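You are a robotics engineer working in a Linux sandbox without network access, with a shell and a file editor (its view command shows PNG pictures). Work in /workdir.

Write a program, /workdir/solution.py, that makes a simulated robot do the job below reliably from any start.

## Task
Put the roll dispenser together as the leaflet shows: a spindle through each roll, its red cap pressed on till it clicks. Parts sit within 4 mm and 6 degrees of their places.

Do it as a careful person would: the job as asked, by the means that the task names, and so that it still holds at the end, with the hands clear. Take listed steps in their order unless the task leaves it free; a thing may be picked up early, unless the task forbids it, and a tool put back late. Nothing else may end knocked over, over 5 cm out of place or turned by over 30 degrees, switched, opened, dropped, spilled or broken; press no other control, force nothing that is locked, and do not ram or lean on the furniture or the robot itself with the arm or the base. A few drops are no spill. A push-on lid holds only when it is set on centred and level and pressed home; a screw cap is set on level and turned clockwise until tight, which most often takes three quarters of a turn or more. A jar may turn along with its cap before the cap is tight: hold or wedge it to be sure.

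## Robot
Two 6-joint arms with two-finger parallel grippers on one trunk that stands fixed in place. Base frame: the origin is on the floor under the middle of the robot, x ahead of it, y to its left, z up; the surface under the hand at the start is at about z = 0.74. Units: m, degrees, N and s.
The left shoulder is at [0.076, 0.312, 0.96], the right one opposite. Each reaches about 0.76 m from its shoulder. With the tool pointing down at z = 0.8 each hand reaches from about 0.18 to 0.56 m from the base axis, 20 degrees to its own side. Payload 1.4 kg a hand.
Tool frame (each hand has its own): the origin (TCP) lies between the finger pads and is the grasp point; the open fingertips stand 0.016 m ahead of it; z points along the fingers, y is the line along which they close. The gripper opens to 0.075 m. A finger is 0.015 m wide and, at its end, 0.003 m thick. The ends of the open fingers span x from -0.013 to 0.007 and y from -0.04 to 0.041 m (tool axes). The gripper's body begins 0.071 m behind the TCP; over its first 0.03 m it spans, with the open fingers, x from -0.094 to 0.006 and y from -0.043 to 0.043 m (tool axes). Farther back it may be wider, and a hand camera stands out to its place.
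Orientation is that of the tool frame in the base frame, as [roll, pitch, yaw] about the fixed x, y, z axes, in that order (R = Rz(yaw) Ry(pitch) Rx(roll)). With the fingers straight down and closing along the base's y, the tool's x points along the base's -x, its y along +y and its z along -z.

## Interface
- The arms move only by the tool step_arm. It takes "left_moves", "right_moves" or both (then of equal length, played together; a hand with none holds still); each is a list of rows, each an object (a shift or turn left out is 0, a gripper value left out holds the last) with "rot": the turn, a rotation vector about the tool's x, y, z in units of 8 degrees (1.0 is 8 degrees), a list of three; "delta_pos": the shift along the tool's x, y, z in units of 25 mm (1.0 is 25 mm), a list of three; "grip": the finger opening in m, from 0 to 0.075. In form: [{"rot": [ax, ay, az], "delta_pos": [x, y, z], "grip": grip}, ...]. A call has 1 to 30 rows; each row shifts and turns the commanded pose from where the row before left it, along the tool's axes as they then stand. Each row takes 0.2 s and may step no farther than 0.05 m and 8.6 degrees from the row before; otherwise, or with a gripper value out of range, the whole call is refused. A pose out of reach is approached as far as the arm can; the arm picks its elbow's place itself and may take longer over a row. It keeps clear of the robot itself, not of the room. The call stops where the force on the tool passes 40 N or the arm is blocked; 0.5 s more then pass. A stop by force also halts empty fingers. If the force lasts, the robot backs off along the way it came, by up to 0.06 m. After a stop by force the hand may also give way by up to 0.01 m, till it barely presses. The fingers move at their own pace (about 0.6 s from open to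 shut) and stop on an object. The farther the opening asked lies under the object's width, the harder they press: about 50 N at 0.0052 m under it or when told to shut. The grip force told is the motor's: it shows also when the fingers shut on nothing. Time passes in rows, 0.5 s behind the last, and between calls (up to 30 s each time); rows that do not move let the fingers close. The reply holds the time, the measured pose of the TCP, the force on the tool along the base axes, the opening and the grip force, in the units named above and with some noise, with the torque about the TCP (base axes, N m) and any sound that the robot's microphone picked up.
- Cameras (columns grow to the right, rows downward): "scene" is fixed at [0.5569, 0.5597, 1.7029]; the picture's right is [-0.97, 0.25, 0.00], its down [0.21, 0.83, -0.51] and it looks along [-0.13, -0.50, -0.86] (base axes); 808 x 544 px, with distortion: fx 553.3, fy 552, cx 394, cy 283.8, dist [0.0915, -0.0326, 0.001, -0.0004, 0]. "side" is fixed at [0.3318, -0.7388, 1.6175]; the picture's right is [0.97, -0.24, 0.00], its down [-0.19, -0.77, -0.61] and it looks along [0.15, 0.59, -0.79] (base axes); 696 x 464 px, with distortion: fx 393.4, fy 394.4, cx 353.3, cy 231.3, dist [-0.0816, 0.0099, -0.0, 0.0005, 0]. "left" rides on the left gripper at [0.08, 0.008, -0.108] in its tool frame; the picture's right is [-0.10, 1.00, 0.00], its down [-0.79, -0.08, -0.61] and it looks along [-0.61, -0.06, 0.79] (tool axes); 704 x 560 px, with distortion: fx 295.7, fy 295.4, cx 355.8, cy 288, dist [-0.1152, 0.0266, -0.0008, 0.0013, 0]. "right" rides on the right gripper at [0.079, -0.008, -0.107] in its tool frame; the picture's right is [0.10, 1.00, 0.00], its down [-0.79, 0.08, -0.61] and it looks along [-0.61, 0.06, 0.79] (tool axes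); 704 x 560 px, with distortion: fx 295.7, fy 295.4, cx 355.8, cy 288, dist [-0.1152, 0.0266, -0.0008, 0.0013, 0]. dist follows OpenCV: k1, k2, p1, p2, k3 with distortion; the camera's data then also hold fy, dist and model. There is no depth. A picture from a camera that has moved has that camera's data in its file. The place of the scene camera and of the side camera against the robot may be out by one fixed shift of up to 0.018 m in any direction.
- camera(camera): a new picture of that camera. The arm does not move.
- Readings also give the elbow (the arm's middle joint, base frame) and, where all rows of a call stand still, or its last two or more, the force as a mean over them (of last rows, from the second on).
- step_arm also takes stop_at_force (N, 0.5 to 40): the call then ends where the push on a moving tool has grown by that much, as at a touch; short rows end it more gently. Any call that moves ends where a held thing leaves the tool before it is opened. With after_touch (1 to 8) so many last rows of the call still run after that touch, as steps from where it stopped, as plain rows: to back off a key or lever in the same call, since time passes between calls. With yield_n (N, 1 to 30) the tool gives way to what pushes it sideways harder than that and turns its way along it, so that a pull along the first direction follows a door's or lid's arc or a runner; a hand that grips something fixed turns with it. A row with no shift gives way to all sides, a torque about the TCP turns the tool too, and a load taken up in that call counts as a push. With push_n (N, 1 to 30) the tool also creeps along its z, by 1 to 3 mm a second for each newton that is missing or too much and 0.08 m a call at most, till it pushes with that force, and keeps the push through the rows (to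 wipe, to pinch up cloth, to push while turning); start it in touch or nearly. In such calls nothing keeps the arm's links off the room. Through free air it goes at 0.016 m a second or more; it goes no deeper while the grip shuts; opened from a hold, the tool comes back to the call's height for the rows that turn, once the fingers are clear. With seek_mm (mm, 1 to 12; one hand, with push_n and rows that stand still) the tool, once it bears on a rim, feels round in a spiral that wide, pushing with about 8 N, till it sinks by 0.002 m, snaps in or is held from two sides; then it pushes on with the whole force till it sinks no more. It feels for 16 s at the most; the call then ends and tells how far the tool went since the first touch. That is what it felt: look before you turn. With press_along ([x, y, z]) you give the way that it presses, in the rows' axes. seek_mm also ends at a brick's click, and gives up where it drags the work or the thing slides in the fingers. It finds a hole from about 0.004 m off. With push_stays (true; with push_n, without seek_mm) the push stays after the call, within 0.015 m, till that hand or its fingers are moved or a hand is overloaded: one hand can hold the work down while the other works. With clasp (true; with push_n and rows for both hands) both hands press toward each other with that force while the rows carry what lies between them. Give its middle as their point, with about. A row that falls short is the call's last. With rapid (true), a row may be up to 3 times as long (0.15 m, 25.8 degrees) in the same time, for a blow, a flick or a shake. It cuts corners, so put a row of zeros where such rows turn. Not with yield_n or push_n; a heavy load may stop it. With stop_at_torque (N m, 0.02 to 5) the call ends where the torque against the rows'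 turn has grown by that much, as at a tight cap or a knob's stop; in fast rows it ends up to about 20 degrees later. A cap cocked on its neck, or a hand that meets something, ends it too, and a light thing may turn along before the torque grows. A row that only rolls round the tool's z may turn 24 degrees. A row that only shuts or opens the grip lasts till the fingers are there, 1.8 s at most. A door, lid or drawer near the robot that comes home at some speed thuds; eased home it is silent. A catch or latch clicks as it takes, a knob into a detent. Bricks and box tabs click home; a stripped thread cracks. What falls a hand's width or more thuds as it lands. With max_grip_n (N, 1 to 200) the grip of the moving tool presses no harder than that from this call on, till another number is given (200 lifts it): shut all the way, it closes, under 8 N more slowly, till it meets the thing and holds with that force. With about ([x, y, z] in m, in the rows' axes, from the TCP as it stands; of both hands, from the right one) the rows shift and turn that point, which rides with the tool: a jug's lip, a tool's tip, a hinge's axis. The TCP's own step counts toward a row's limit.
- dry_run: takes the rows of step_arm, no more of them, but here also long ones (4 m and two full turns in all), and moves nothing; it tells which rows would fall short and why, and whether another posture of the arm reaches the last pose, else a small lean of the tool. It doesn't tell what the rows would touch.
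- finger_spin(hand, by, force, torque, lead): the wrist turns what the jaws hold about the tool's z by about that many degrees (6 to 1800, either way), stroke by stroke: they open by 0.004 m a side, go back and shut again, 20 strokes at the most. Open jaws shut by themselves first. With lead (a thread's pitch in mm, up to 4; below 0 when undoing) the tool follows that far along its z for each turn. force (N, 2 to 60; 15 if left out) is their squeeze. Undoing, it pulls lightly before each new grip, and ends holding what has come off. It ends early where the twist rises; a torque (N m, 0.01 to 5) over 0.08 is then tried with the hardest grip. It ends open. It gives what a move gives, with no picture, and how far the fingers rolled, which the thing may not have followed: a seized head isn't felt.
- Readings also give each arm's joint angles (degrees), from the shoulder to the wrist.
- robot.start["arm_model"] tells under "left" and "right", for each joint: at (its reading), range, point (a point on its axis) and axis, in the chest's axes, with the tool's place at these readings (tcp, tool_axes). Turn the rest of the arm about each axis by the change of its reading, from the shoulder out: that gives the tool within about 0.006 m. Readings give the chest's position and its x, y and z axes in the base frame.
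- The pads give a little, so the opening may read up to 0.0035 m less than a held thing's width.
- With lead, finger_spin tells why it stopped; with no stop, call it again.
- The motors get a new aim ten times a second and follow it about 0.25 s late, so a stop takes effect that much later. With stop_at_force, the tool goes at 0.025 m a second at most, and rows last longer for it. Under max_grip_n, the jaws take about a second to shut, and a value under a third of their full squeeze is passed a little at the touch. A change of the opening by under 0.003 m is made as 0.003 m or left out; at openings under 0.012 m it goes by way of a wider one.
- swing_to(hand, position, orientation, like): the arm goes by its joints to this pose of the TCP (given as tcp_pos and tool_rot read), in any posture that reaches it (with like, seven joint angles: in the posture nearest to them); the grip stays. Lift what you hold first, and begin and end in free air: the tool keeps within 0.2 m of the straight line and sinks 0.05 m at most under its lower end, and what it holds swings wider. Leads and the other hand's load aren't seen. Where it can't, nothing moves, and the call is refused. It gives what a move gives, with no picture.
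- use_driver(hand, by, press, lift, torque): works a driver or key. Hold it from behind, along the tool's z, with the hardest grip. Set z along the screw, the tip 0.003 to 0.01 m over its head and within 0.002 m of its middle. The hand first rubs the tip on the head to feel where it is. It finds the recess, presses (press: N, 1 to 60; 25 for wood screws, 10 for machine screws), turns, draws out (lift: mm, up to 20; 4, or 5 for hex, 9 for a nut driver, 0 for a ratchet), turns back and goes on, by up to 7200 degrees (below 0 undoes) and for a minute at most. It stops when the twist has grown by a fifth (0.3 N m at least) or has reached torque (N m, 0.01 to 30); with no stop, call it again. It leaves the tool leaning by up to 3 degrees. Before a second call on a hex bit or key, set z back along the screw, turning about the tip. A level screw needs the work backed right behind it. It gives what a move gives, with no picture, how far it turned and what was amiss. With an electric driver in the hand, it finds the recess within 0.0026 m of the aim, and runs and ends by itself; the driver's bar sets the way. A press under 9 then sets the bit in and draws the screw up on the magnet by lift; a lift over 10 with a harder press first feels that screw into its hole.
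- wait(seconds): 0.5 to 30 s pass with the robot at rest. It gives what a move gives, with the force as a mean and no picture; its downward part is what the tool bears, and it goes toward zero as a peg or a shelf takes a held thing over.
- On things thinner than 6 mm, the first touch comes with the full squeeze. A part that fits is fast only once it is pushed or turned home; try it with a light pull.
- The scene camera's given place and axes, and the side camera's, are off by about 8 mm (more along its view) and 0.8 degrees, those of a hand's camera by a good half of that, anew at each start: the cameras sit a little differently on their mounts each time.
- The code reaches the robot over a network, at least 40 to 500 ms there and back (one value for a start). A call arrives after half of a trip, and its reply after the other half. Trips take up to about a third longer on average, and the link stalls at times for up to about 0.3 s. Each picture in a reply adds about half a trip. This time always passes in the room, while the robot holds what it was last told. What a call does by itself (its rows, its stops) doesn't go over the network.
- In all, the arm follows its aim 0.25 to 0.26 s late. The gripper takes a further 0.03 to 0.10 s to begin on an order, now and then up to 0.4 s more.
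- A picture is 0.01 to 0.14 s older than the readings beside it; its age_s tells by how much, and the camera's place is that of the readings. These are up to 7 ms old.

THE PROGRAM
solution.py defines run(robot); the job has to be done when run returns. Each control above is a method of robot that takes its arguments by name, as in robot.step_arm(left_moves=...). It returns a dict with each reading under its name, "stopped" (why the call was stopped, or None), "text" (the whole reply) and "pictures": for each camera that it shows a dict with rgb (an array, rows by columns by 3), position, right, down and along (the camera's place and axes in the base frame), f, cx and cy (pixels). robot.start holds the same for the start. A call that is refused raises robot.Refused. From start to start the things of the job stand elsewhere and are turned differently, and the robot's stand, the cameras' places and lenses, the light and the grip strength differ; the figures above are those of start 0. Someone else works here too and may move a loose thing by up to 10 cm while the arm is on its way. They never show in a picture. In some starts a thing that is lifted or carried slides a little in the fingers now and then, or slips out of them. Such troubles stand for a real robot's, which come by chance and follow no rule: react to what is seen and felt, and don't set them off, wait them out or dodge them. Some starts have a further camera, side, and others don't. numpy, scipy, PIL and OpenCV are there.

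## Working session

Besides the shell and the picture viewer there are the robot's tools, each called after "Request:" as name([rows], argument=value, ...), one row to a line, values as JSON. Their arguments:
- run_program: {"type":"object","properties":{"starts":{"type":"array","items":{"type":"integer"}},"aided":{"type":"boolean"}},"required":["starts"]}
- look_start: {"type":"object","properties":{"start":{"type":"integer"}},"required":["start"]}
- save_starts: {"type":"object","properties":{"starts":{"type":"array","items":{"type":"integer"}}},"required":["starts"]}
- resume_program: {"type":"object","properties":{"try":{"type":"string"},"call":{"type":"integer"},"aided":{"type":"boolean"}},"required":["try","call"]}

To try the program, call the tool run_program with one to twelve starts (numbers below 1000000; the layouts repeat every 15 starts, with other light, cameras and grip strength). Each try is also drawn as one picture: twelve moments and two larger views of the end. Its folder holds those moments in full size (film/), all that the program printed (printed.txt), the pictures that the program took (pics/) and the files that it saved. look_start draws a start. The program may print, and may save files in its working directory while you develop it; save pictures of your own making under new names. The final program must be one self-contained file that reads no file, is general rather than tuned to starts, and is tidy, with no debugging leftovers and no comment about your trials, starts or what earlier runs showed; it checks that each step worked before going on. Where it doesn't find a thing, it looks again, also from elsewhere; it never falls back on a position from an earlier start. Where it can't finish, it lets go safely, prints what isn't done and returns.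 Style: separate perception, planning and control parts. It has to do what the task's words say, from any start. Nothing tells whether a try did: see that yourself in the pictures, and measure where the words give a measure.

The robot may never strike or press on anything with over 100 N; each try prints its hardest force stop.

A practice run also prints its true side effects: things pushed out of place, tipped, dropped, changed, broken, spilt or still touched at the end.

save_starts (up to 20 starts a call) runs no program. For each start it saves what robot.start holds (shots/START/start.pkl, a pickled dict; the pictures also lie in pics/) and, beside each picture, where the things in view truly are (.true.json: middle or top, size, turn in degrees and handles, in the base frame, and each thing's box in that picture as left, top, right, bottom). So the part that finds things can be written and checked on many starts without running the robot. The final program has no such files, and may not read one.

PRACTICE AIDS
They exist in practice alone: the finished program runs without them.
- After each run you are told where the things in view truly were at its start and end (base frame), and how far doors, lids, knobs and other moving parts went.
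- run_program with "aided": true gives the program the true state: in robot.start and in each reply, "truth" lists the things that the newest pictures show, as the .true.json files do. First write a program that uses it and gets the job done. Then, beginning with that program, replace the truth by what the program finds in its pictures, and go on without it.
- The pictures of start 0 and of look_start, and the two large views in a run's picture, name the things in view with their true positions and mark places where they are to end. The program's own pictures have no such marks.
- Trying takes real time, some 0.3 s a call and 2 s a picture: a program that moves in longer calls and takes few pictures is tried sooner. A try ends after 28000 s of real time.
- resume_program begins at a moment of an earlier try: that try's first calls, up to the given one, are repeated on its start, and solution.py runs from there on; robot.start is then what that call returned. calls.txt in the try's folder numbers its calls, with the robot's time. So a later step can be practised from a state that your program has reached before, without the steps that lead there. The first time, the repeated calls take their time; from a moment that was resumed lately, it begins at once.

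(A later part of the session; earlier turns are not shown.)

```bash
cd /workdir && cat src/j_hands.py
```

```text
# ======================================================================================
# Control: looking, taking and laying down
# ======================================================================================
PARKING = {hand: pose((0.27, 0.42 * SIDE[hand], 0.97), TOOL_DOWN) for hand in HANDS}
SURVEY = [(hand, pose((x, y * SIDE[hand], z), tool_turn(*np.multiply(angles, (SIDE[hand], 1, SIDE[hand])) * DEG)))
          for hand in ('right', 'left')
          for x, y, z, *angles in ((0.36, 0.36, 0.95, 0, 10, 0), (0.40, 0.12, 0.93, -25, 20, 50))]


class Handler:
    """The skills that all steps of the job share."""

    def __init__(self, robot):
        self.robot, self.belief = robot, Belief()
        self.eyes, self.arms = Eyes(self.belief), Arms(robot, self.belief)
        self.fixed_cameras = [name for name in FIXED_CAMERAS if name in robot.start['pictures']]

    # ---- moving ----
    def go(self, hand, tool, opening=None, beside_other=False):
        """Brings a hand to a pose; the other one makes way unless they are to work together."""
        belief, arms, other = self.belief, self.arms, OTHER[hand]
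        if arms.miss(hand, tool) < 0.015 and (opening is None or abs(opening - belief.opening[hand]) < 3 * MM):
            return arms.settle(hand, tool, points=TOOL_POINTS)
        if not beside_other and norm(belief.pose(other)[:2, 3] - tool[:2, 3]) < 0.33:
            self.park(other)
        way = arms.way_to(hand, tool, opening)
        if way is None and not beside_other:
            self.park(other)
            way = arms.way_to(hand, tool, opening)
        if way is None:
            raise Trouble(f'the {hand} hand has no clear way')
        try:
            return arms.travel(hand, way, opening)
        except Crowded:
            if beside_other or arms.miss(other, PARKING[other]) < 0.03:
                raise
            self.park(other)
            return self.go(hand, tool, opening, beside_other=True)

    def park(self, hand):
        """Takes an empty hand out of the way; where the other arm hems it in, that one goes first."""
        try:
            self.retire(hand)
        except Crowded:
            self.retire(OTHER[hand])
            self.retire(hand)

    def retire(self, hand):
        if self.arms.miss(hand, PARKING[hand]) > 0.03 and not self.belief.load(hand):
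            way = self.arms.way_to(hand, PARKING[hand])
            self.arms.travel(hand, way or [self.arms.joints_for(hand, PARKING[hand])], speed=0.19 if way else 0.08)

    def back_off(self, hand, distance=HOVER):
        """Draws the fingers back as far as the joints allow, or else upward."""
        tool = self.belief.pose(hand)
        ways = [[backed(tool, along), shifted(backed(tool, along), EZ * up)]
                for along, up in ((distance, 0), (0.03, distance - 0.03), (0.0, distance), (0.03, 0))]
        rooms = [min(self.belief.joints_for(hand, way)[1].min(), 0) for way in ways]
        self.arms.line(hand, *ways[np.argmax(rooms)], ease=True)

    # ---- looking ----
    def look(self, camera, wanted=()):
        """Returns the things seen. A hand may still be coming to rest, so its picture is retaken if it doesn't fit."""
        seen = self.glance(camera, wanted, camera in HANDS)
        if seen is None:
            self.arms.rest(2)
            seen = self.glance(camera, wanted, False)
        return seen

    def glance(self, camera, wanted, choosy):
        picture = self.robot.camera(camera=camera)['pictures'][camera]
        return self.eyes.see(camera, picture, self.arms.reading(camera) if camera in HANDS else None, wanted, choosy)

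    def look_from_afar(self):
        for hand in HANDS:
            self.park(hand)
        return set().union(*map(self.look, self.fixed_cameras))

    def free_hands(self):
        return [hand for hand in HANDS if not self.belief.load(hand)]

    def look_at(self, targets, rays, wanted=(), distances=(0.2, 0.26, 0.32)):
        """Looks at some points with a free hand's camera, along one of the rays."""
        view = plan_view(self.belief, self.free_hands(), np.array(targets), rays, distances)
        if view is None:
            return set()
        self.go(*view, OPEN)
        return self.look(view[0], wanted)

    def look_over(self, point, wanted=(), tilts=(15, 35), distances=(0.26, 0.32)):
        """Looks down on the table round a point."""
        targets = np.r_[point[:2], TABLE] + np.vstack([np.zeros(3), lattice((-0.1, 0.1), (-0.1, 0.1), [0])])
        return self.look_at(targets, downward(np.arange(8) * np.pi / 4, tilts), wanted, distances)

    def survey(self, wanted=None):
        """Looks over the table with each free hand, which also shows how its joints' readings are off."""
        for hand, tool in SURVEY:
            if hand in self.free_hands() and not (wanted and self.belief.knows(wanted)):
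                if self.belief.joints_for(hand, tool)[1] > 0 and Space(self.belief, hand).hand_gaps(tool, OPEN) > 0.02:
                    self.go(hand, tool, OPEN)
                    self.look(hand)

    def find(self, name):
        """Looks for a thing that isn't where it was believed to be, from one place after another."""
        belief = self.belief
        if (self.look_for_fallen if name in belief.fallen else self.look_for_moved)(name):
            return
        belief.forget(name)
        self.look_from_afar()
        self.survey(name)
        if not belief.knows(name):
            belief.let_fall(name)
            raise Trouble(f'the {name} is nowhere to be seen')

    def look_for_moved(self, name):
        """Returns whether it saw the thing; a part on the frame counts as there till its place shows empty."""
        belief = self.belief
        if any(name in self.look(camera, [name]) for camera in self.fixed_cameras):
            return True
        place = belief.pose(name)[:3, 3] if belief.knows(name) else belief.lost_at.get(name)
        return place is not None and name in self.look_over(place, [name]) or belief.parent.get(name) == 'frame'

    def look_for_fallen(self, name):
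        """The same for a part that may lie anyhow: the far cameras only tell where to take a near look."""
        belief = self.belief
        belief.forget(name)
        self.look_from_afar()
        belief.forget(name)
        seen_at, fell_at = belief.lost_at[name], belief.fallen[name]
        for place, tilts in ((seen_at, (0, 15)), (fell_at, (25,)), (seen_at, (35, 50))):
            belief.lost_at[name] = place
            if name in self.look_over(place, [name], tilts, (0.33, 0.38)):
                return True
        return False

    def confirm(self, hand, name):
        """Returns whether a near look shows a thing, and else finds it; a loose cap or bar may then be upset."""
        if name in self.look(hand, [name]):
            return True
        if name in TIPPING and self.belief.parent.get(name) is None:
            self.belief.let_fall(name)
        self.find(name)
        return False

    def need(self, *names):
        for name in names:
            if not self.belief.knows(name):
                self.find(name)

    def tell_mouth(self, name):
        """Looks at a loose cap's ends till it is plain which one is open."""
        belief = self.belief
        for tilts in ((50, 60), (35, 45), (55, 65)):
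            if name not in lying_about(belief, CAPS) or belief.mouth_votes[name] >= 0.6:
                return
            cap = belief.pose(name)
            azimuths = heading(cap) + np.array([-20, 0, 20, 160, 180, 200]) * DEG
            self.look_at([cap[:3, 3]], downward(azimuths, tilts), [name])
        belief.mouth_votes[name] = max(belief.mouth_votes[name], 0.6 * belief.knows(name))

    # ---- taking ----
    def approach(self, name, plan):
        """Hovers over a thing till the plan, given the last one, agrees with what the hand's camera shows."""
        belief, choice, looked, doubted = self.belief, None, None, False
        for _ in range(7):
            self.tell_mouth(name)
            self.need(name, 'frame')
            choice = plan(choice)
            if choice is None:
                return None
            tool = pick_station(belief, name).places[choice.picks[0], 0] @ choice.grasp
            if looked == choice.hand and self.arms.miss(choice.hand, backed(tool, HOVER)) < 0.012:
                return choice.hand, tool
            self.go(choice.hand, backed(tool, HOVER), pick_station(belief, name).opening)
            looked = choice.hand
            if doubted:
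                self.look(choice.hand, [name])
            else:
                doubted = not self.confirm(choice.hand, name)
        raise Trouble(f'the {name} does not stay where it is seen')

    def take(self, name, hands, grasps, targets, choose=choose_grasp):
        """Grips a thing in a way that suits the stations that it goes to; returns the hand, or None if none does."""
        belief = self.belief

        def plan(last):
            stations = [pick_station(belief, name), *targets()]
            kept = last and keep_grasp(belief, last.hand, last.grasp, stations)
            return kept or choose(belief, hands, grasps, stations)
        ready = self.approach(name, plan)
        if ready is None:
            return None
        hand, tool = ready
        self.close_in(hand, tool, name)
        return hand

    def close_in(self, hand, tool, name):
        """Goes down onto a thing and shuts the fingers on it; where a finger lands on it, it looks and aims anew."""
        belief, arms, hold = self.belief, self.arms, HOLDS[name]
        place, opening, down = belief.pose(name)[:3, 3], belief.opening[hand], self.descend(hand, tool)
        if not down and name in self.look(hand, [name]) and norm(belief.pose(name)[:3, 3] - place) < 0.012:
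            down = self.descend(hand, shifted(tool, belief.pose(name)[:3, 3] - place))
        if down and -4 * MM < arms.grip(hand, 0.0, hold.force) - hold.width < 3 * MM:
            return
        self.let_go(hand, opening)
        raise Trouble(f'the {hand} hand did not get hold of the {name}')

    def descend(self, hand, tool):
        """Returns whether the open fingers got down to the pose freely; if not, it draws them back a little."""
        arms, near = self.arms, backed(tool, 0.03)
        arms.line(hand, near, speed=0.07)
        arms.settle(hand, near, 3 * MM)
        arms.line(hand, tool, speed=0.06)
        if arms.miss(hand, tool) < 7 * MM:
            arms.settle(hand, tool)
            if arms.thrust(hand) < 15:
                return True
        arms.line(hand, near, ease=True)
        return False

    def lift(self, hand, name, height=0.06):
        self.belief.grasped(name, hand)
        tool = self.belief.pose(hand)
        if self.belief.joints_for(hand, shifted(tool, EZ * height))[1] > 0:
            self.arms.line(hand, shifted(tool, EZ * 0.02), shifted(tool, EZ * height), speed=0.07)
        else:
            self.arms.line(hand, shifted(backed(tool, 0.01), EZ * 0.01), backed(tool, height), speed=0.07)

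    def fetch(self, name, targets):
        """Takes a thing up for fitting; one that lies awkwardly is first laid down elsewhere."""
        for _ in range(3):
            hand = self.take(name, *FITTING[name], targets)
            if hand:
                self.lift(hand, name)
                return hand
            self.shift(name, [self.belief.pose('frame')], targets())
        raise Trouble(f'no grasp fits the {name}')

    def shift(self, name, sites, targets=()):
        """Lays a thing down properly at a free spot that is clear of the frame's work at the sites."""
        belief = self.belief
        if is_upset(belief, name):
            if self.carry(name, TIPPING[name].grasps, lambda: tipping_station(belief, name), TIPPING[name].press):
                return
        if not self.carry(name, SHIFTING[name], lambda: spot_station(belief, name, sites, targets)):
            self.hook(name)

    def carry(self, name, grasps, station, press=0.002):
        """Takes a thing to one of the station's spots; returns whether a grasp allowed for that."""
        spots = station()
        hand = self.take(name, HANDS, grasps, lambda: [spots], any_grasp)
        if hand:
            self.lift(hand, name)
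            self.lay_down(hand, station(), press)
        return bool(hand)

    def hook(self, name):
        """Draws a thing that no grasp reaches nearer with the shut fingers."""
        for step in range(3):
            plan = plan_hook(self.belief, name)
            if plan is None:
                raise Trouble(f'the {name} is out of reach')
            hand, first, last = plan
            if step and self.arms.miss(hand, backed(first, HOVER)) < 0.012:
                break
            self.go(hand, backed(first, HOVER), OPEN)
            self.look(hand, [name])
        self.go(hand, backed(first, HOVER), OPEN)
        self.arms.grip(hand, 0.0)
        self.arms.line(hand, backed(first, 0.03), first, speed=0.05)
        self.arms.settle(hand, first)
        self.arms.line(hand, last, speed=0.04)
        self.arms.line(hand, shifted(last, (first - last)[:3, 3] * 0.1))
        self.back_off(hand)
        self.belief.forget(name)
        self.find(name)

    # ---- laying down ----
    def route(self, hand, station):
        """The station's row of poses that suits the way in which the hand holds its load."""
        name = self.belief.load(hand)
        choice = keep_grasp(self.belief, hand, upright_grasp(self.belief.local[name]), [station])
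        if choice is None:
            raise Trouble(f'the {name} cannot be brought there as it is held')
        return station.places[choice.picks[0]]

    def tool_for(self, hand, place):
        """The tool's pose that brings its load to a place."""
        return place @ upright_grasp(self.belief.local[self.belief.load(hand)])

    def lay_down(self, hand, spots, press=0.002):
        belief, name = self.belief, self.belief.load(hand)
        spot, above = self.route(hand, spots)
        self.go(hand, self.tool_for(hand, above))
        self.look(hand)
        self.arms.line(hand, self.tool_for(hand, shifted(spot, EZ * 0.012)))
        self.arms.line(hand, self.tool_for(hand, shifted(spot, EZ * -press)), speed=0.04)
        belief.laid_down(name)
        self.let_go(hand, spots.opening)
        self.confirm(hand, name)

    def let_go(self, hand, opening):
        self.arms.grip(hand, opening)
        self.back_off(hand)
```

```bash
cd /workdir && cat src/k_job.py
```

```text
# ======================================================================================
# The job
# ======================================================================================
MOST_STEPS, MOST_FAILURES = 70, 6
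# How far a part may lie off its place: at first, and in the end. The part of the frame's weight that a hand bears.
WELL_PLACED, JUST_PLACED, FRAME_SHARE = 2.5 * MM, 3.2 * MM, 7.5
# The forces that press a cap on, and the share of them that bears down to keep the spindle in its slots.
PRESSES, HARD_PRESSES, PRESS_DIP = (4, 8, 12, 16, 19, 22, 25, 28, 31), (32, 36, 40), 0.22
# Drawn back this far, a spindle leaves too little of its tip for the cap; and this far, it leaves the far slot.
TIP_TOO_SHORT, TIP_INSIDE = 11 * MM, 20 * MM
SPINDLE_ENDS = ((-SPINDLE_HALF, 0, 0), (KNOB_FACE, 0, 0))
BAR_HOLES, PEG_LENGTH = ((-0.09, 0, 0), (0.09, 0, 0)), 0.018
# The bar is a little higher than it is wide, which the jaws' opening shows.
BAR_ON_ITS_SIDE = 0.0204
Step = namedtuple('Step', 'title work')


class Job(Handler):
    """Does the leaflet's steps in their order, always the first one that isn't done."""

    def __init__(self, robot):
        super().__init__(robot)
        self.site, self.adjusted = None, dict.fromkeys(ROLLS + SPINDLES, 0)

    def open_steps(self):
        belief = self.belief
        lost = [name for name in ('frame', *belief.fallen) if not belief.knows(name)]
        steps = [Step(f'finding the {name}', functools.partial(self.find, name)) for name in lost]
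        if not self.frame_is_placed():
            steps.append(Step('setting up the frame', self.place_frame))
        for cradle, name in enumerate(ROLLS):
            if not belief.seated([name], cradle):
                steps.append(Step(f'laying in the {name}', functools.partial(self.seat_roll, cradle)))
            steps += self.adjustments(cradle, WELL_PLACED, most_tries=3)
        for names, work in ((SPINDLES, self.fit_spindle), (CAPS, self.fit_cap)):
            steps += [Step(f'fitting {name}', work) for name in names[3 - len(self.open_cradles(names)):]]
        if belief.parent.get('bar') != 'frame':
            steps.append(Step('fitting the guide bar', self.fit_bar))
        return steps + [step for cradle in range(3) for step in self.adjustments(cradle, JUST_PLACED)]

    def off_place(self, cradle, limit):
        """The roll or the spindle of a cradle, where it lies farther than this from its place along the axis."""
        belief = self.belief
        roll, spindle = belief.seated([ROLLS[cradle]], cradle), belief.seated(SPINDLES, cradle)
        return ([roll] * bool(roll and abs(belief.local[roll][0, 3]) > limit)
                + [spindle] * bool(spindle and belief.local[spindle][0, 3] > SPINDLE_HOME + max(limit, 3 * MM)))

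    def adjustments(self, cradle, limit, most_tries=np.inf):
        return [Step(f'bringing the {name} to its place', functools.partial(self.adjust, name, cradle))
                for name in self.off_place(cradle, limit) if self.adjusted[name] < most_tries]

    def open_cradles(self, names):
        return [cradle for cradle in range(3) if not self.belief.seated(names, cradle)]

    def unfitted(self, names):
        """Those of the things that aren't in the frame yet; it looks for one if it knows of none."""
        names = [name for name in names if self.belief.parent.get(name) != 'frame']
        if not names:
            raise Trouble('a part sits in the wrong place on the frame')
        if not any(map(self.belief.knows, names)):
            self.find(names[0])
        return [name for name in names if self.belief.knows(name)]

    def run(self):
        failures, checked = Counter(), False
        self.attempt(self.begin)
        for _ in range(MOST_STEPS):
            steps = self.open_steps()
            step = steps[0] if steps else Step('the last look', self.inspect)
            if checked and not steps or failures[step.title] >= MOST_FAILURES:
                break
            worked = self.attempt(step.work)
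            if not worked:
                failures[step.title] += 1
                self.clear_hands()
                self.attempt(self.take_stock)
            checked = worked and not steps
        self.clear_hands()
        left = dict.fromkeys(step.title for step in self.open_steps())
        print('Not done: ' + ', '.join(left) if left else 'The dispenser is put together.')

    @staticmethod
    def attempt(work, *arguments):
        """Returns whether the work went through; no fault may end the program with the hands in the work."""
        try:
            work(*arguments)
            return True
        except Exception as trouble:
            print(f'Setback: {trouble}')
            return False

    def begin(self):
        for camera in (*self.fixed_cameras, *HANDS):
            picture = self.robot.start['pictures'][camera]
            self.eyes.see(camera, picture, self.arms.reading(camera) if camera in HANDS else None)
        self.look_from_afar()
        self.survey()
        self.look_from_afar()
        self.need('frame', 'rest', *ROLLS, 'bar', *CAPS)

    def inspect(self):
        self.look_over(self.belief.pose('frame')[:3, 3])
        self.look_from_afar()

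    def take_stock(self):
        """After a setback; whatever has fallen then needs a near look."""
        for camera in self.fixed_cameras:
            self.look(camera)
        for name in self.belief.fallen:
            self.belief.forget(name)

    def clear_hands(self):
        """Lets go of what is only held fast, lays down what is carried, and takes the hands out of the way."""
        hands = sorted(HANDS, key=lambda hand: bool(self.belief.load(hand)))
        for action, hand in itertools.product((self.empty_hand, self.park), hands):
            self.attempt(action, hand)

    def empty_hand(self, hand):
        belief, name = self.belief, self.belief.load(hand)
        self.arms.exert({hand: NO_PUSH})
        if name and name != 'frame' and belief.knows('frame'):
            try:
                return self.lay_down(hand, spot_station(belief, name, [belief.pose('frame')]))
            except Trouble:
                name = belief.load(hand)
        if name:
            self.set_down_here(hand, name)
        if name or belief.pose(hand)[2, 3] < TABLE + 0.075:
            self.let_go(hand, float(np.clip(belief.opening[hand] + 0.012, END_RELEASE, OPEN)))
        return None

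    def set_down_here(self, hand, name):
        """Lowers the load till it touches what is under it."""
        belief, start = self.belief, self.belief.pose(hand)
        drop = belief.pose(name)[2, 3] - stance(name)[2, 3]
        belief.let_fall(name)
        for depth in np.arange(0.01, drop + 0.01, 0.01):
            self.arms.line(hand, shifted(start, EZ * -min(depth, drop)), speed=0.05)
            if self.arms.miss(hand, shifted(start, EZ * -min(depth, drop))) > 5 * MM:
                break

    def in_frame(self, name):
        return self.belief.relative(name, 'frame')[0]

    def fix_to_frame(self, name, place):
        self.belief.put(name, 'frame', place, spread((2.5, 1, 1), 0.6))

    def line_up(self, hand, place, camera, points, sag=0.0):
        """Brings the load, which may sag in the fingers by some degrees, to a place on the frame by sight."""
        belief, checked = self.belief, False
        for _ in range(4):
            self.go(hand, self.tool_at(hand, place), beside_other=camera != hand)
            load = belief.load(hand)
            belief.loosen(load, sag ** 2 * grip_play(belief.local[load], (1, 0.1, 0.5), (0.1, 1, 0.25)))
            if not self.look(camera, ['frame']) & {'frame', *belief.children('frame')} and not checked:
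                self.find('frame')
                checked = True
            self.need('frame')
            if self.load_miss(hand, place, points) < 0.008:
                return self.settle_load(hand, place, 1.5 * MM, points)
        raise Trouble(f'the {belief.load(hand)} does not line up with the frame')

    def tool_at(self, hand, place):
        return self.tool_for(hand, self.belief.pose('frame') @ place)

    def load_miss(self, hand, place, points=((0, 0, 0),)):
        """How far the worst of these points of the load is from where the place on the frame would have it."""
        return norm(apply(self.in_frame(self.belief.load(hand)), points) - apply(place, points), axis=1).max()

    def settle_load(self, hand, place, tolerance, points=((0, 0, 0),)):
        held = apply(self.belief.local[self.belief.load(hand)], points)
        self.arms.settle(hand, self.tool_at(hand, place), tolerance, held)

    def feel_for(self, hand, across, is_in):
        """Rubs a load that bears on a rim round in ever wider circles, till it is in."""
        for radius in (2.5 * MM, 4.5 * MM):
            if not is_in():
                tool, angles = self.belief.pose(hand), np.arange(13) * np.pi / 6
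                circle = np.c_[np.cos(angles), np.sin(angles)] @ self.belief.pose('frame')[:3, across].T * radius
                self.arms.line(hand, *(shifted(tool, shift) for shift in circle), tool, speed=0.025)

    def route_on_frame(self, hand, station):
        return inverse(self.belief.pose('frame')) @ self.route(hand, station)

    # ---- the frame ----
    def frame_is_placed(self):
        if self.site is None or not self.belief.knows('frame'):
            return False
        twist = twist_between(self.site, self.belief.pose('frame'))
        return bool(self.belief.children('frame')) or norm(twist[:2]) < 0.03 and abs(twist[5]) < 8 * DEG

    def place_frame(self):
        """Brings the frame nearer to its site, or shifts a thing that is in its way."""
        belief = self.belief
        if self.site is None:
            self.site = belief.pose('frame') if belief.children('frame') else choose_site(belief)
            return
        slide = plan_slide(belief, self.site)
        if slide.in_the_way:
            self.shift(slide.in_the_way[0], slide.way)
            return
        hand = self.take('frame', *FITTING['frame'], lambda: [slide_station(plan_slide(belief, self.site))])
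        slide = plan_slide(belief, self.site)
        grasp = hand and belief.relative(hand, 'frame')[0]
        choice = hand and not slide.in_the_way and keep_grasp(belief, hand, grasp, [slide_station(slide)])
        if not choice:
            self.site = None
            raise Trouble('the frame cannot be slid to its site')
        self.slide_frame(hand, slide_station(slide).places[choice.picks[0], ::-1])

    def slide_frame(self, hand, way):
        """The hand bears most of the weight, while the far edge stays on the table."""
        belief, arms = self.belief, self.arms
        belief.grasped('frame', hand)
        local = belief.local['frame']
        tools = way @ inverse(local)
        arms.exert({hand: Push(EZ * FRAME_SHARE, local[:3, 3] * (0, 0.55, 0))})
        arms.line(hand, *shifted(tools, EZ * 0.003), speed=0.06)
        arms.settle(hand, shifted(tools[-1], EZ * 0.003), 4 * MM, TOOL_POINTS)
        arms.exert({hand: NO_PUSH})
        arms.line(hand, flat_pose(0, 0, tools[-1, 2, 3] - belief.pose(hand)[2, 3], 0) @ belief.pose(hand), ease=True)
        belief.laid_down('frame')
        self.let_go(hand, HOLDS['frame'].opening)
        self.confirm(hand, 'frame')

    # ---- the rolls ----
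    def seat_roll(self, cradle):
        belief, arms, name = self.belief, self.arms, ROLLS[cradle]

        def station():
            return seat_station(belief, name, on_axis(cradle, up=0.002))
        hand = self.fetch(name, lambda: [station()])
        seat, above = self.route_on_frame(hand, station())
        self.line_up(hand, above, hand, ((-0.1, 0, 0), (0.1, 0, 0)))
        for height, speed in ((0.022, 0.06), (0.008, 0.05), (-0.002, 0.04)):
            arms.line(hand, self.tool_at(hand, shifted(seat, EZ * height)), speed=speed)
            if self.load_miss(hand, shifted(seat, EZ * height), ((-0.1, 0, 0), (0.1, 0, 0))) > 9 * MM:
                arms.line(hand, self.tool_at(hand, above))
                raise Trouble(f'the {name} does not go down into its cradle')
        self.leave(hand, name, cradle)

    def leave(self, hand, name, cradle):
        """Lets go of a roll or a spindle that lies in its cradle."""
        x = self.in_frame(name)[0, 3]
        self.fix_to_frame(name, on_axis(cradle, x if name in ROLLS else max(x, SPINDLE_STOP)))
        self.let_go(hand, ROLL_RELEASE if name in ROLLS else END_RELEASE)
        self.confirm(hand, name)

    def adjust(self, name, cradle):
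        """Moves a roll or a spindle along its cradle."""
        belief = self.belief
        self.adjusted[name] += 1
        if name in SPINDLES and belief.local[name][0, 3] > TIP_INSIDE:
            self.refit_spindle(name, cradle)
        elif hand := self.take(name, *FITTING[name], lambda: []):
            way = belief.pose('frame')[:3, 0] * ((0.0 if name in ROLLS else SPINDLE_STOP) - belief.local[name][0, 3])
            belief.grasped(name, hand)
            tool = shifted(belief.pose(hand), way + EZ * 0.5 * MM)
            self.arms.line(hand, tool, speed=0.02)
            self.arms.settle(hand, tool, 1 * MM if name in ROLLS else 2 * MM)
            self.leave(hand, name, cradle)
        if name in self.off_place(cradle, JUST_PLACED):
            raise Trouble(f'the {name} is not at its place yet')

    # ---- the spindles ----
    def choose_part(self, names, station):
        """The part and the cradle that go together most easily; where none do, it makes room."""
        belief = self.belief
        for _ in range(4):
            parts = self.unfitted(names)
            pairs = list(itertools.product(parts, self.open_cradles(names)))
            choices = [choose_grasp(belief, *FITTING[name], [pick_station(belief, name), station(belief, name, cradle)])
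                       for name, cradle in pairs]
            if any(choices):
                return min(zip(choices, pairs), key=lambda entry: entry[0].cost if entry[0] else np.inf)[1]
            frame = belief.pose('frame')
            movable = loose_things(belief) + belief.children('rest')
            blocking = [name for name in movable if in_lanes(belief, frame, name)]
            targets = [station(belief, parts[0], cradle) for cradle in self.open_cradles(names)]
            targets = [target for target in targets if choose_grasp(belief, *FITTING[parts[0]], [target])]
            if targets:
                self.shift(parts[0], [frame], targets[:1])
            elif blocking:
                self.shift(blocking[0], [frame])
        raise Trouble(f'the {names[0].split()[0]}s cannot be brought to the frame')

    def fit_spindle(self):
        belief = self.belief
        name, cradle = self.choose_part(SPINDLES, lane_station)
        self.fetch(name, lambda: [lane_station(belief, name, cradle)])
        self.thread(name, cradle)

    def refit_spindle(self, name, cradle):
        if self.take(name, *FITTING[name], lambda: [lane_station(self.belief, name, cradle)]):
            self.belief.grasped(name, 'right')
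            self.draw_out(self.lane(name, cradle))
            self.thread(name, cradle)

    def lane(self, name, cradle):
        return Lane(*self.route_on_frame('right', lane_station(self.belief, name, cradle)))

    def thread(self, name, cradle):
        """Puts the spindle in the right hand through the walls' slots and its roll."""
        belief = self.belief
        for aside in (0, 15, -15, 0):
            lane, through = self.lane(name, cradle), False
            self.aim_spindle(lane, aside)
            try:
                through = self.enter(lane) and self.push_home(lane)
            finally:
                if not through and belief.load('right'):
                    self.draw_out(lane)
            if through:
                belief.loosen(ROLLS[cradle], spread((3, 0, 0), 0))
                belief.loosen('frame', lying(2, 0.7))
                return self.leave('right', name, cradle)
        raise Trouble('the spindle does not go through its roll')

    def aim_spindle(self, lane, aside):
        """The left hand's camera finds the tip from the caps' side, then across its last view, till two views agree."""
        belief, name = self.belief, self.belief.load('right')

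        def rays(azimuths, tilts):
            return downward(heading(belief.pose('frame')) + np.array(azimuths) * DEG, tilts)
        if not (self.watch_tip(lane, rays((aside - 10, aside, aside + 10), (48, 55, 62)))
                or self.watch_tip(lane, rays(range(-40, 41, 20), (40, 50, 60, 68)))):
            raise Trouble('the left hand finds no place to watch from')
        self.line_up('right', lane.raised, 'left', SPINDLE_ENDS, sag=4)
        for _ in range(3):
            tip = apply(belief.local[name], SPINDLE_ENDS[0])
            last = unit(apply(belief.pose('right'), tip) - belief.pose('camera left')[:3, 3])
            others = rays(range(-90, 91, 15), (12, 24, 36, 48))
            if self.watch_tip(lane, others[others @ last < np.cos(27 * DEG)]):
                self.line_up('right', lane.raised, 'left', SPINDLE_ENDS)
            if norm(apply(belief.local[name], SPINDLE_ENDS[0]) - tip) < 6 * MM:
                break

    def watch_tip(self, lane, rays):
        """Returns whether the left hand found a view along one of the rays, clear of the right hand's way."""
        belief = self.belief
        points = [*apply(lane.raised, SPINDLE_ENDS), *lattice((0, WALL), CRADLES, [AXIS_HEIGHT])]
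        places = lane.home, lane.before_far_slot, lane.deep, lane.midway, lane.raised
        targets, tools = apply(belief.pose('frame'), points), [self.tool_at('right', place) for place in places]
        postures = belief.joints_for('right', [*tools, backed(tools[0], HOVER), belief.pose('right')])[0]
        view = plan_view(belief, ['left'], targets, rays, (0.22, 0.26, 0.3), postures)
        if view:
            self.go(*view, OPEN, beside_other=True)
        return view is not None

    def slide(self, place, speed=0.025):
        """Moves the spindle; returns whether it got there. Where its tip bumps, the hand lags and nods."""
        try:
            self.arms.line('right', self.tool_at('right', place), speed=speed)
        except Crowded:
            self.park('left')
            self.arms.line('right', self.tool_at('right', place), speed=speed)
        tip, knob = apply(self.in_frame(self.belief.load('right')), SPINDLE_ENDS) - apply(place, SPINDLE_ENDS)
        return knob[0] < 4.5 * MM and abs(tip[1]) < 8 * MM and tip[2] > -8 * MM

    def enter(self, lane):
        """Returns whether the tip went through the near wall and along the roll's core."""
        self.slide(lane.start, 0.05)
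        self.settle_load('right', lane.start, 1.5 * MM, SPINDLE_ENDS)
        return (all(map(self.slide, (lane.in_slot, lane.sunk, lane.at_core, lane.entered)))
                and all(self.slide(place, 0.06) for place in (lane.midway, lane.deep, lane.before_far_slot)))

    def push_home(self, lane):
        """Returns whether the tip found the far slot; where it bumps, it backs off and aims a little aside."""
        for aside, up in ((0, 0), (0, 4), (3.5, 2), (-3.5, 2), (0, 8), (0, -4)):
            before, *steps = (with_tip_moved(place, np.array([0, aside, up]) * MM) for place in lane[3:0:-1])
            self.settle_load('right', before, 2 * MM, SPINDLE_ENDS)
            if all(map(self.slide, steps)):
                self.slide(shifted(lane.home, EX * (SPINDLE_STOP - SPINDLE_HOME - 0.002)))
                return True
            self.arms.line('right', self.tool_at('right', lane.before_far_slot), speed=0.04, ease=True)
            self.look('left')
        return False

    def draw_out(self, lane):
        x = self.in_frame(self.belief.load('right'))[0, 3]
        places = [place for place in lane[:-2] if place[0, 3] > x] + [lane.start, lane.raised]
        self.arms.line('right', *(self.tool_at('right', place) for place in places), speed=0.06, ease=True)

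    # ---- the caps ----
    def fit_cap(self):
        belief = self.belief
        for name in self.unfitted(CAPS):
            self.tell_mouth(name)
        name, cradle = self.choose_part(CAPS, cap_station)
        spindle = belief.seated(SPINDLES, cradle)
        self.fetch(name, lambda: [cap_station(belief, name, cradle)])
        if self.in_frame(name)[0, 3] > CAP_START:
            self.go('left', self.tool_at('left', self.route_on_frame('left', cap_station(belief, name, cradle))[-1]))
        self.hold_knob(spindle)
        clicked = self.press_cap(name, cradle, spindle)
        self.let_go('right', END_RELEASE)
        belief.loosen('frame', lying(6, 2))
        if not clicked:
            belief.mouth_votes[name] = 0.0
            raise Trouble('the cap does not click on')
        self.confirm('left', name)

    def hold_knob(self, spindle):
        """The right hand holds the spindle against the push."""
        belief = self.belief
        ready = self.approach(spindle, lambda _: any_grasp(belief, *FITTING[spindle], [pick_station(belief, spindle)]))
        if ready is None:
            raise Trouble('the right hand cannot reach the knob')
        if self.in_frame(spindle)[0, 3] > TIP_TOO_SHORT:
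            raise Trouble(f'the {spindle} does not stand out far enough for its cap')
        self.close_in(*ready, spindle)
        belief.loosen(spindle, spread((1, 0.7, 0.7), 0.3))

    def press_cap(self, name, cradle, spindle):
        """Returns whether the cap clicked on; the left hand has then let go of it."""
        belief, arms = self.belief, self.arms
        home, start, above = self.route_on_frame('left', cap_station(belief, name, cradle))
        self.go('left', self.tool_at('left', above), beside_other=True)
        for aside, up in ((0, 0), (0, 0), (0, 3), (0, -3), (3, 0), (-3, 0)):
            arms.line('left', self.tool_at('left', start), speed=0.05, ease=True)
            seen = self.look('left', ['frame'])
            if name not in seen or not seen & {'frame', *belief.children('frame')}:
                break
            x = self.in_frame(spindle)[0, 3]
            tip = on_axis(cradle, x - SPINDLE_HALF)[:3, 3] + np.array([0, aside, up]) * MM
            near, on = (pose(tip + EX * way, home[:3, :3]) for way in (-CAP_HALF - 0.006, -0.001))
            arms.line('left', self.tool_at('left', near), speed=0.03)
            self.settle_load('left', near, 0.8 * MM)
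            if self.push_on(name, on):
                self.fix_to_frame(name, on_axis(cradle, x + CAP_HOME - SPINDLE_HOME))
                self.let_go('left', END_RELEASE)
                return True
            arms.line('left', self.tool_at('left', start), speed=0.05, ease=True)
            arms.drop_stale_lead('left')
            arms.line('left', self.tool_at('left', start), self.tool_at('left', above), speed=0.05)
        arms.line('left', self.tool_at('left', above), speed=0.05)
        return False

    def push_on(self, name, place):
        """Slides the cap onto the tip and presses ever harder; returns whether it clicked.

        The robot keeps up only so much of a push, so the last resort is a short sharp one.
        """
        belief, arms = self.belief, self.arms
        clicks, knob, axis = arms.clicks, belief.pose('right')[:3, 3], belief.pose('frame')[:3, 0]

        def shortfall():
            return place[0, 3] - self.in_frame(name)[0, 3] + (belief.pose('right')[:3, 3] - knob) @ axis

        def pushes(force):
            return {'left': Push((axis - EZ * PRESS_DIP) * force, belief.local[name][:3, 3]),
                    'right': Push((-axis - EZ * PRESS_DIP) * force, np.zeros(3))}

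        def press(*forces):
            if shortfall() < 6.5 * MM:
                for force in forces:
                    if arms.clicks > clicks or arms.exert(pushes(force), sharply=force in HARD_PRESSES):
                        break
                arms.relax()
            return arms.clicks > clicks

        def most(forces, is_possible):
            return max((force for force in forces if is_possible(pushes(force))), default=forces[0])
        arms.line('left', self.tool_at('left', place), speed=0.02)
        self.feel_for('left', [1, 2], lambda: shortfall() < 4.5 * MM)
        return press(*PRESSES) or press(most(PRESSES, arms.can_keep), most(HARD_PRESSES, arms.have_room))

    # ---- the guide bar ----
    def fit_bar(self):
        belief, arms = self.belief, self.arms
        hand = self.fetch('bar', lambda: [seat_station(belief, 'bar', BAR_SEAT)])
        if belief.opening[hand] > BAR_ON_ITS_SIDE:
            raise Trouble('the guide bar was taken by the wrong faces')
        seat, above = self.route_on_frame(hand, seat_station(belief, 'bar', BAR_SEAT))
        self.line_up(hand, above, hand, BAR_HOLES)

        def height():
            return apply(self.in_frame('bar'), BAR_HOLES)[:, 2].max() - seat[2, 3]
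        dip = np.clip(arms.give(hand, EZ * 14), 8.5 * MM, 13 * MM)

        def is_on():
            return height() < PEG_LENGTH - 0.58 * dip
        for x, y in np.array([(0, 0), (0, 0), (3, 0), (-3, 0), (0, 3), (0, -3)]) * MM:
            near, over, on = (shifted(seat, (x, y, PEG_LENGTH + z)) for z in (8 * MM, 3 * MM, -dip))
            arms.line(hand, self.tool_at(hand, near), speed=0.05, ease=True)
            self.look(hand)
            arms.line(hand, self.tool_at(hand, over), speed=0.03)
            self.settle_load(hand, over, 0.8 * MM, BAR_HOLES)
            arms.line(hand, self.tool_at(hand, on), speed=0.025)
            self.feel_for(hand, [0, 1], is_on)
            if is_on():
                arms.line(hand, shifted(belief.pose(hand), EZ * -(height() + 0.002)), speed=0.025)
                self.look(hand)
                if height() < 7 * MM:
                    self.fix_to_frame('bar', BAR_SEAT)
                    self.let_go(hand, BAR_RELEASE)
                    self.confirm(hand, 'bar')
                    return
        arms.line(hand, self.tool_at(hand, above), ease=True)
        raise Trouble('the guide bar does not go onto its pegs')
```

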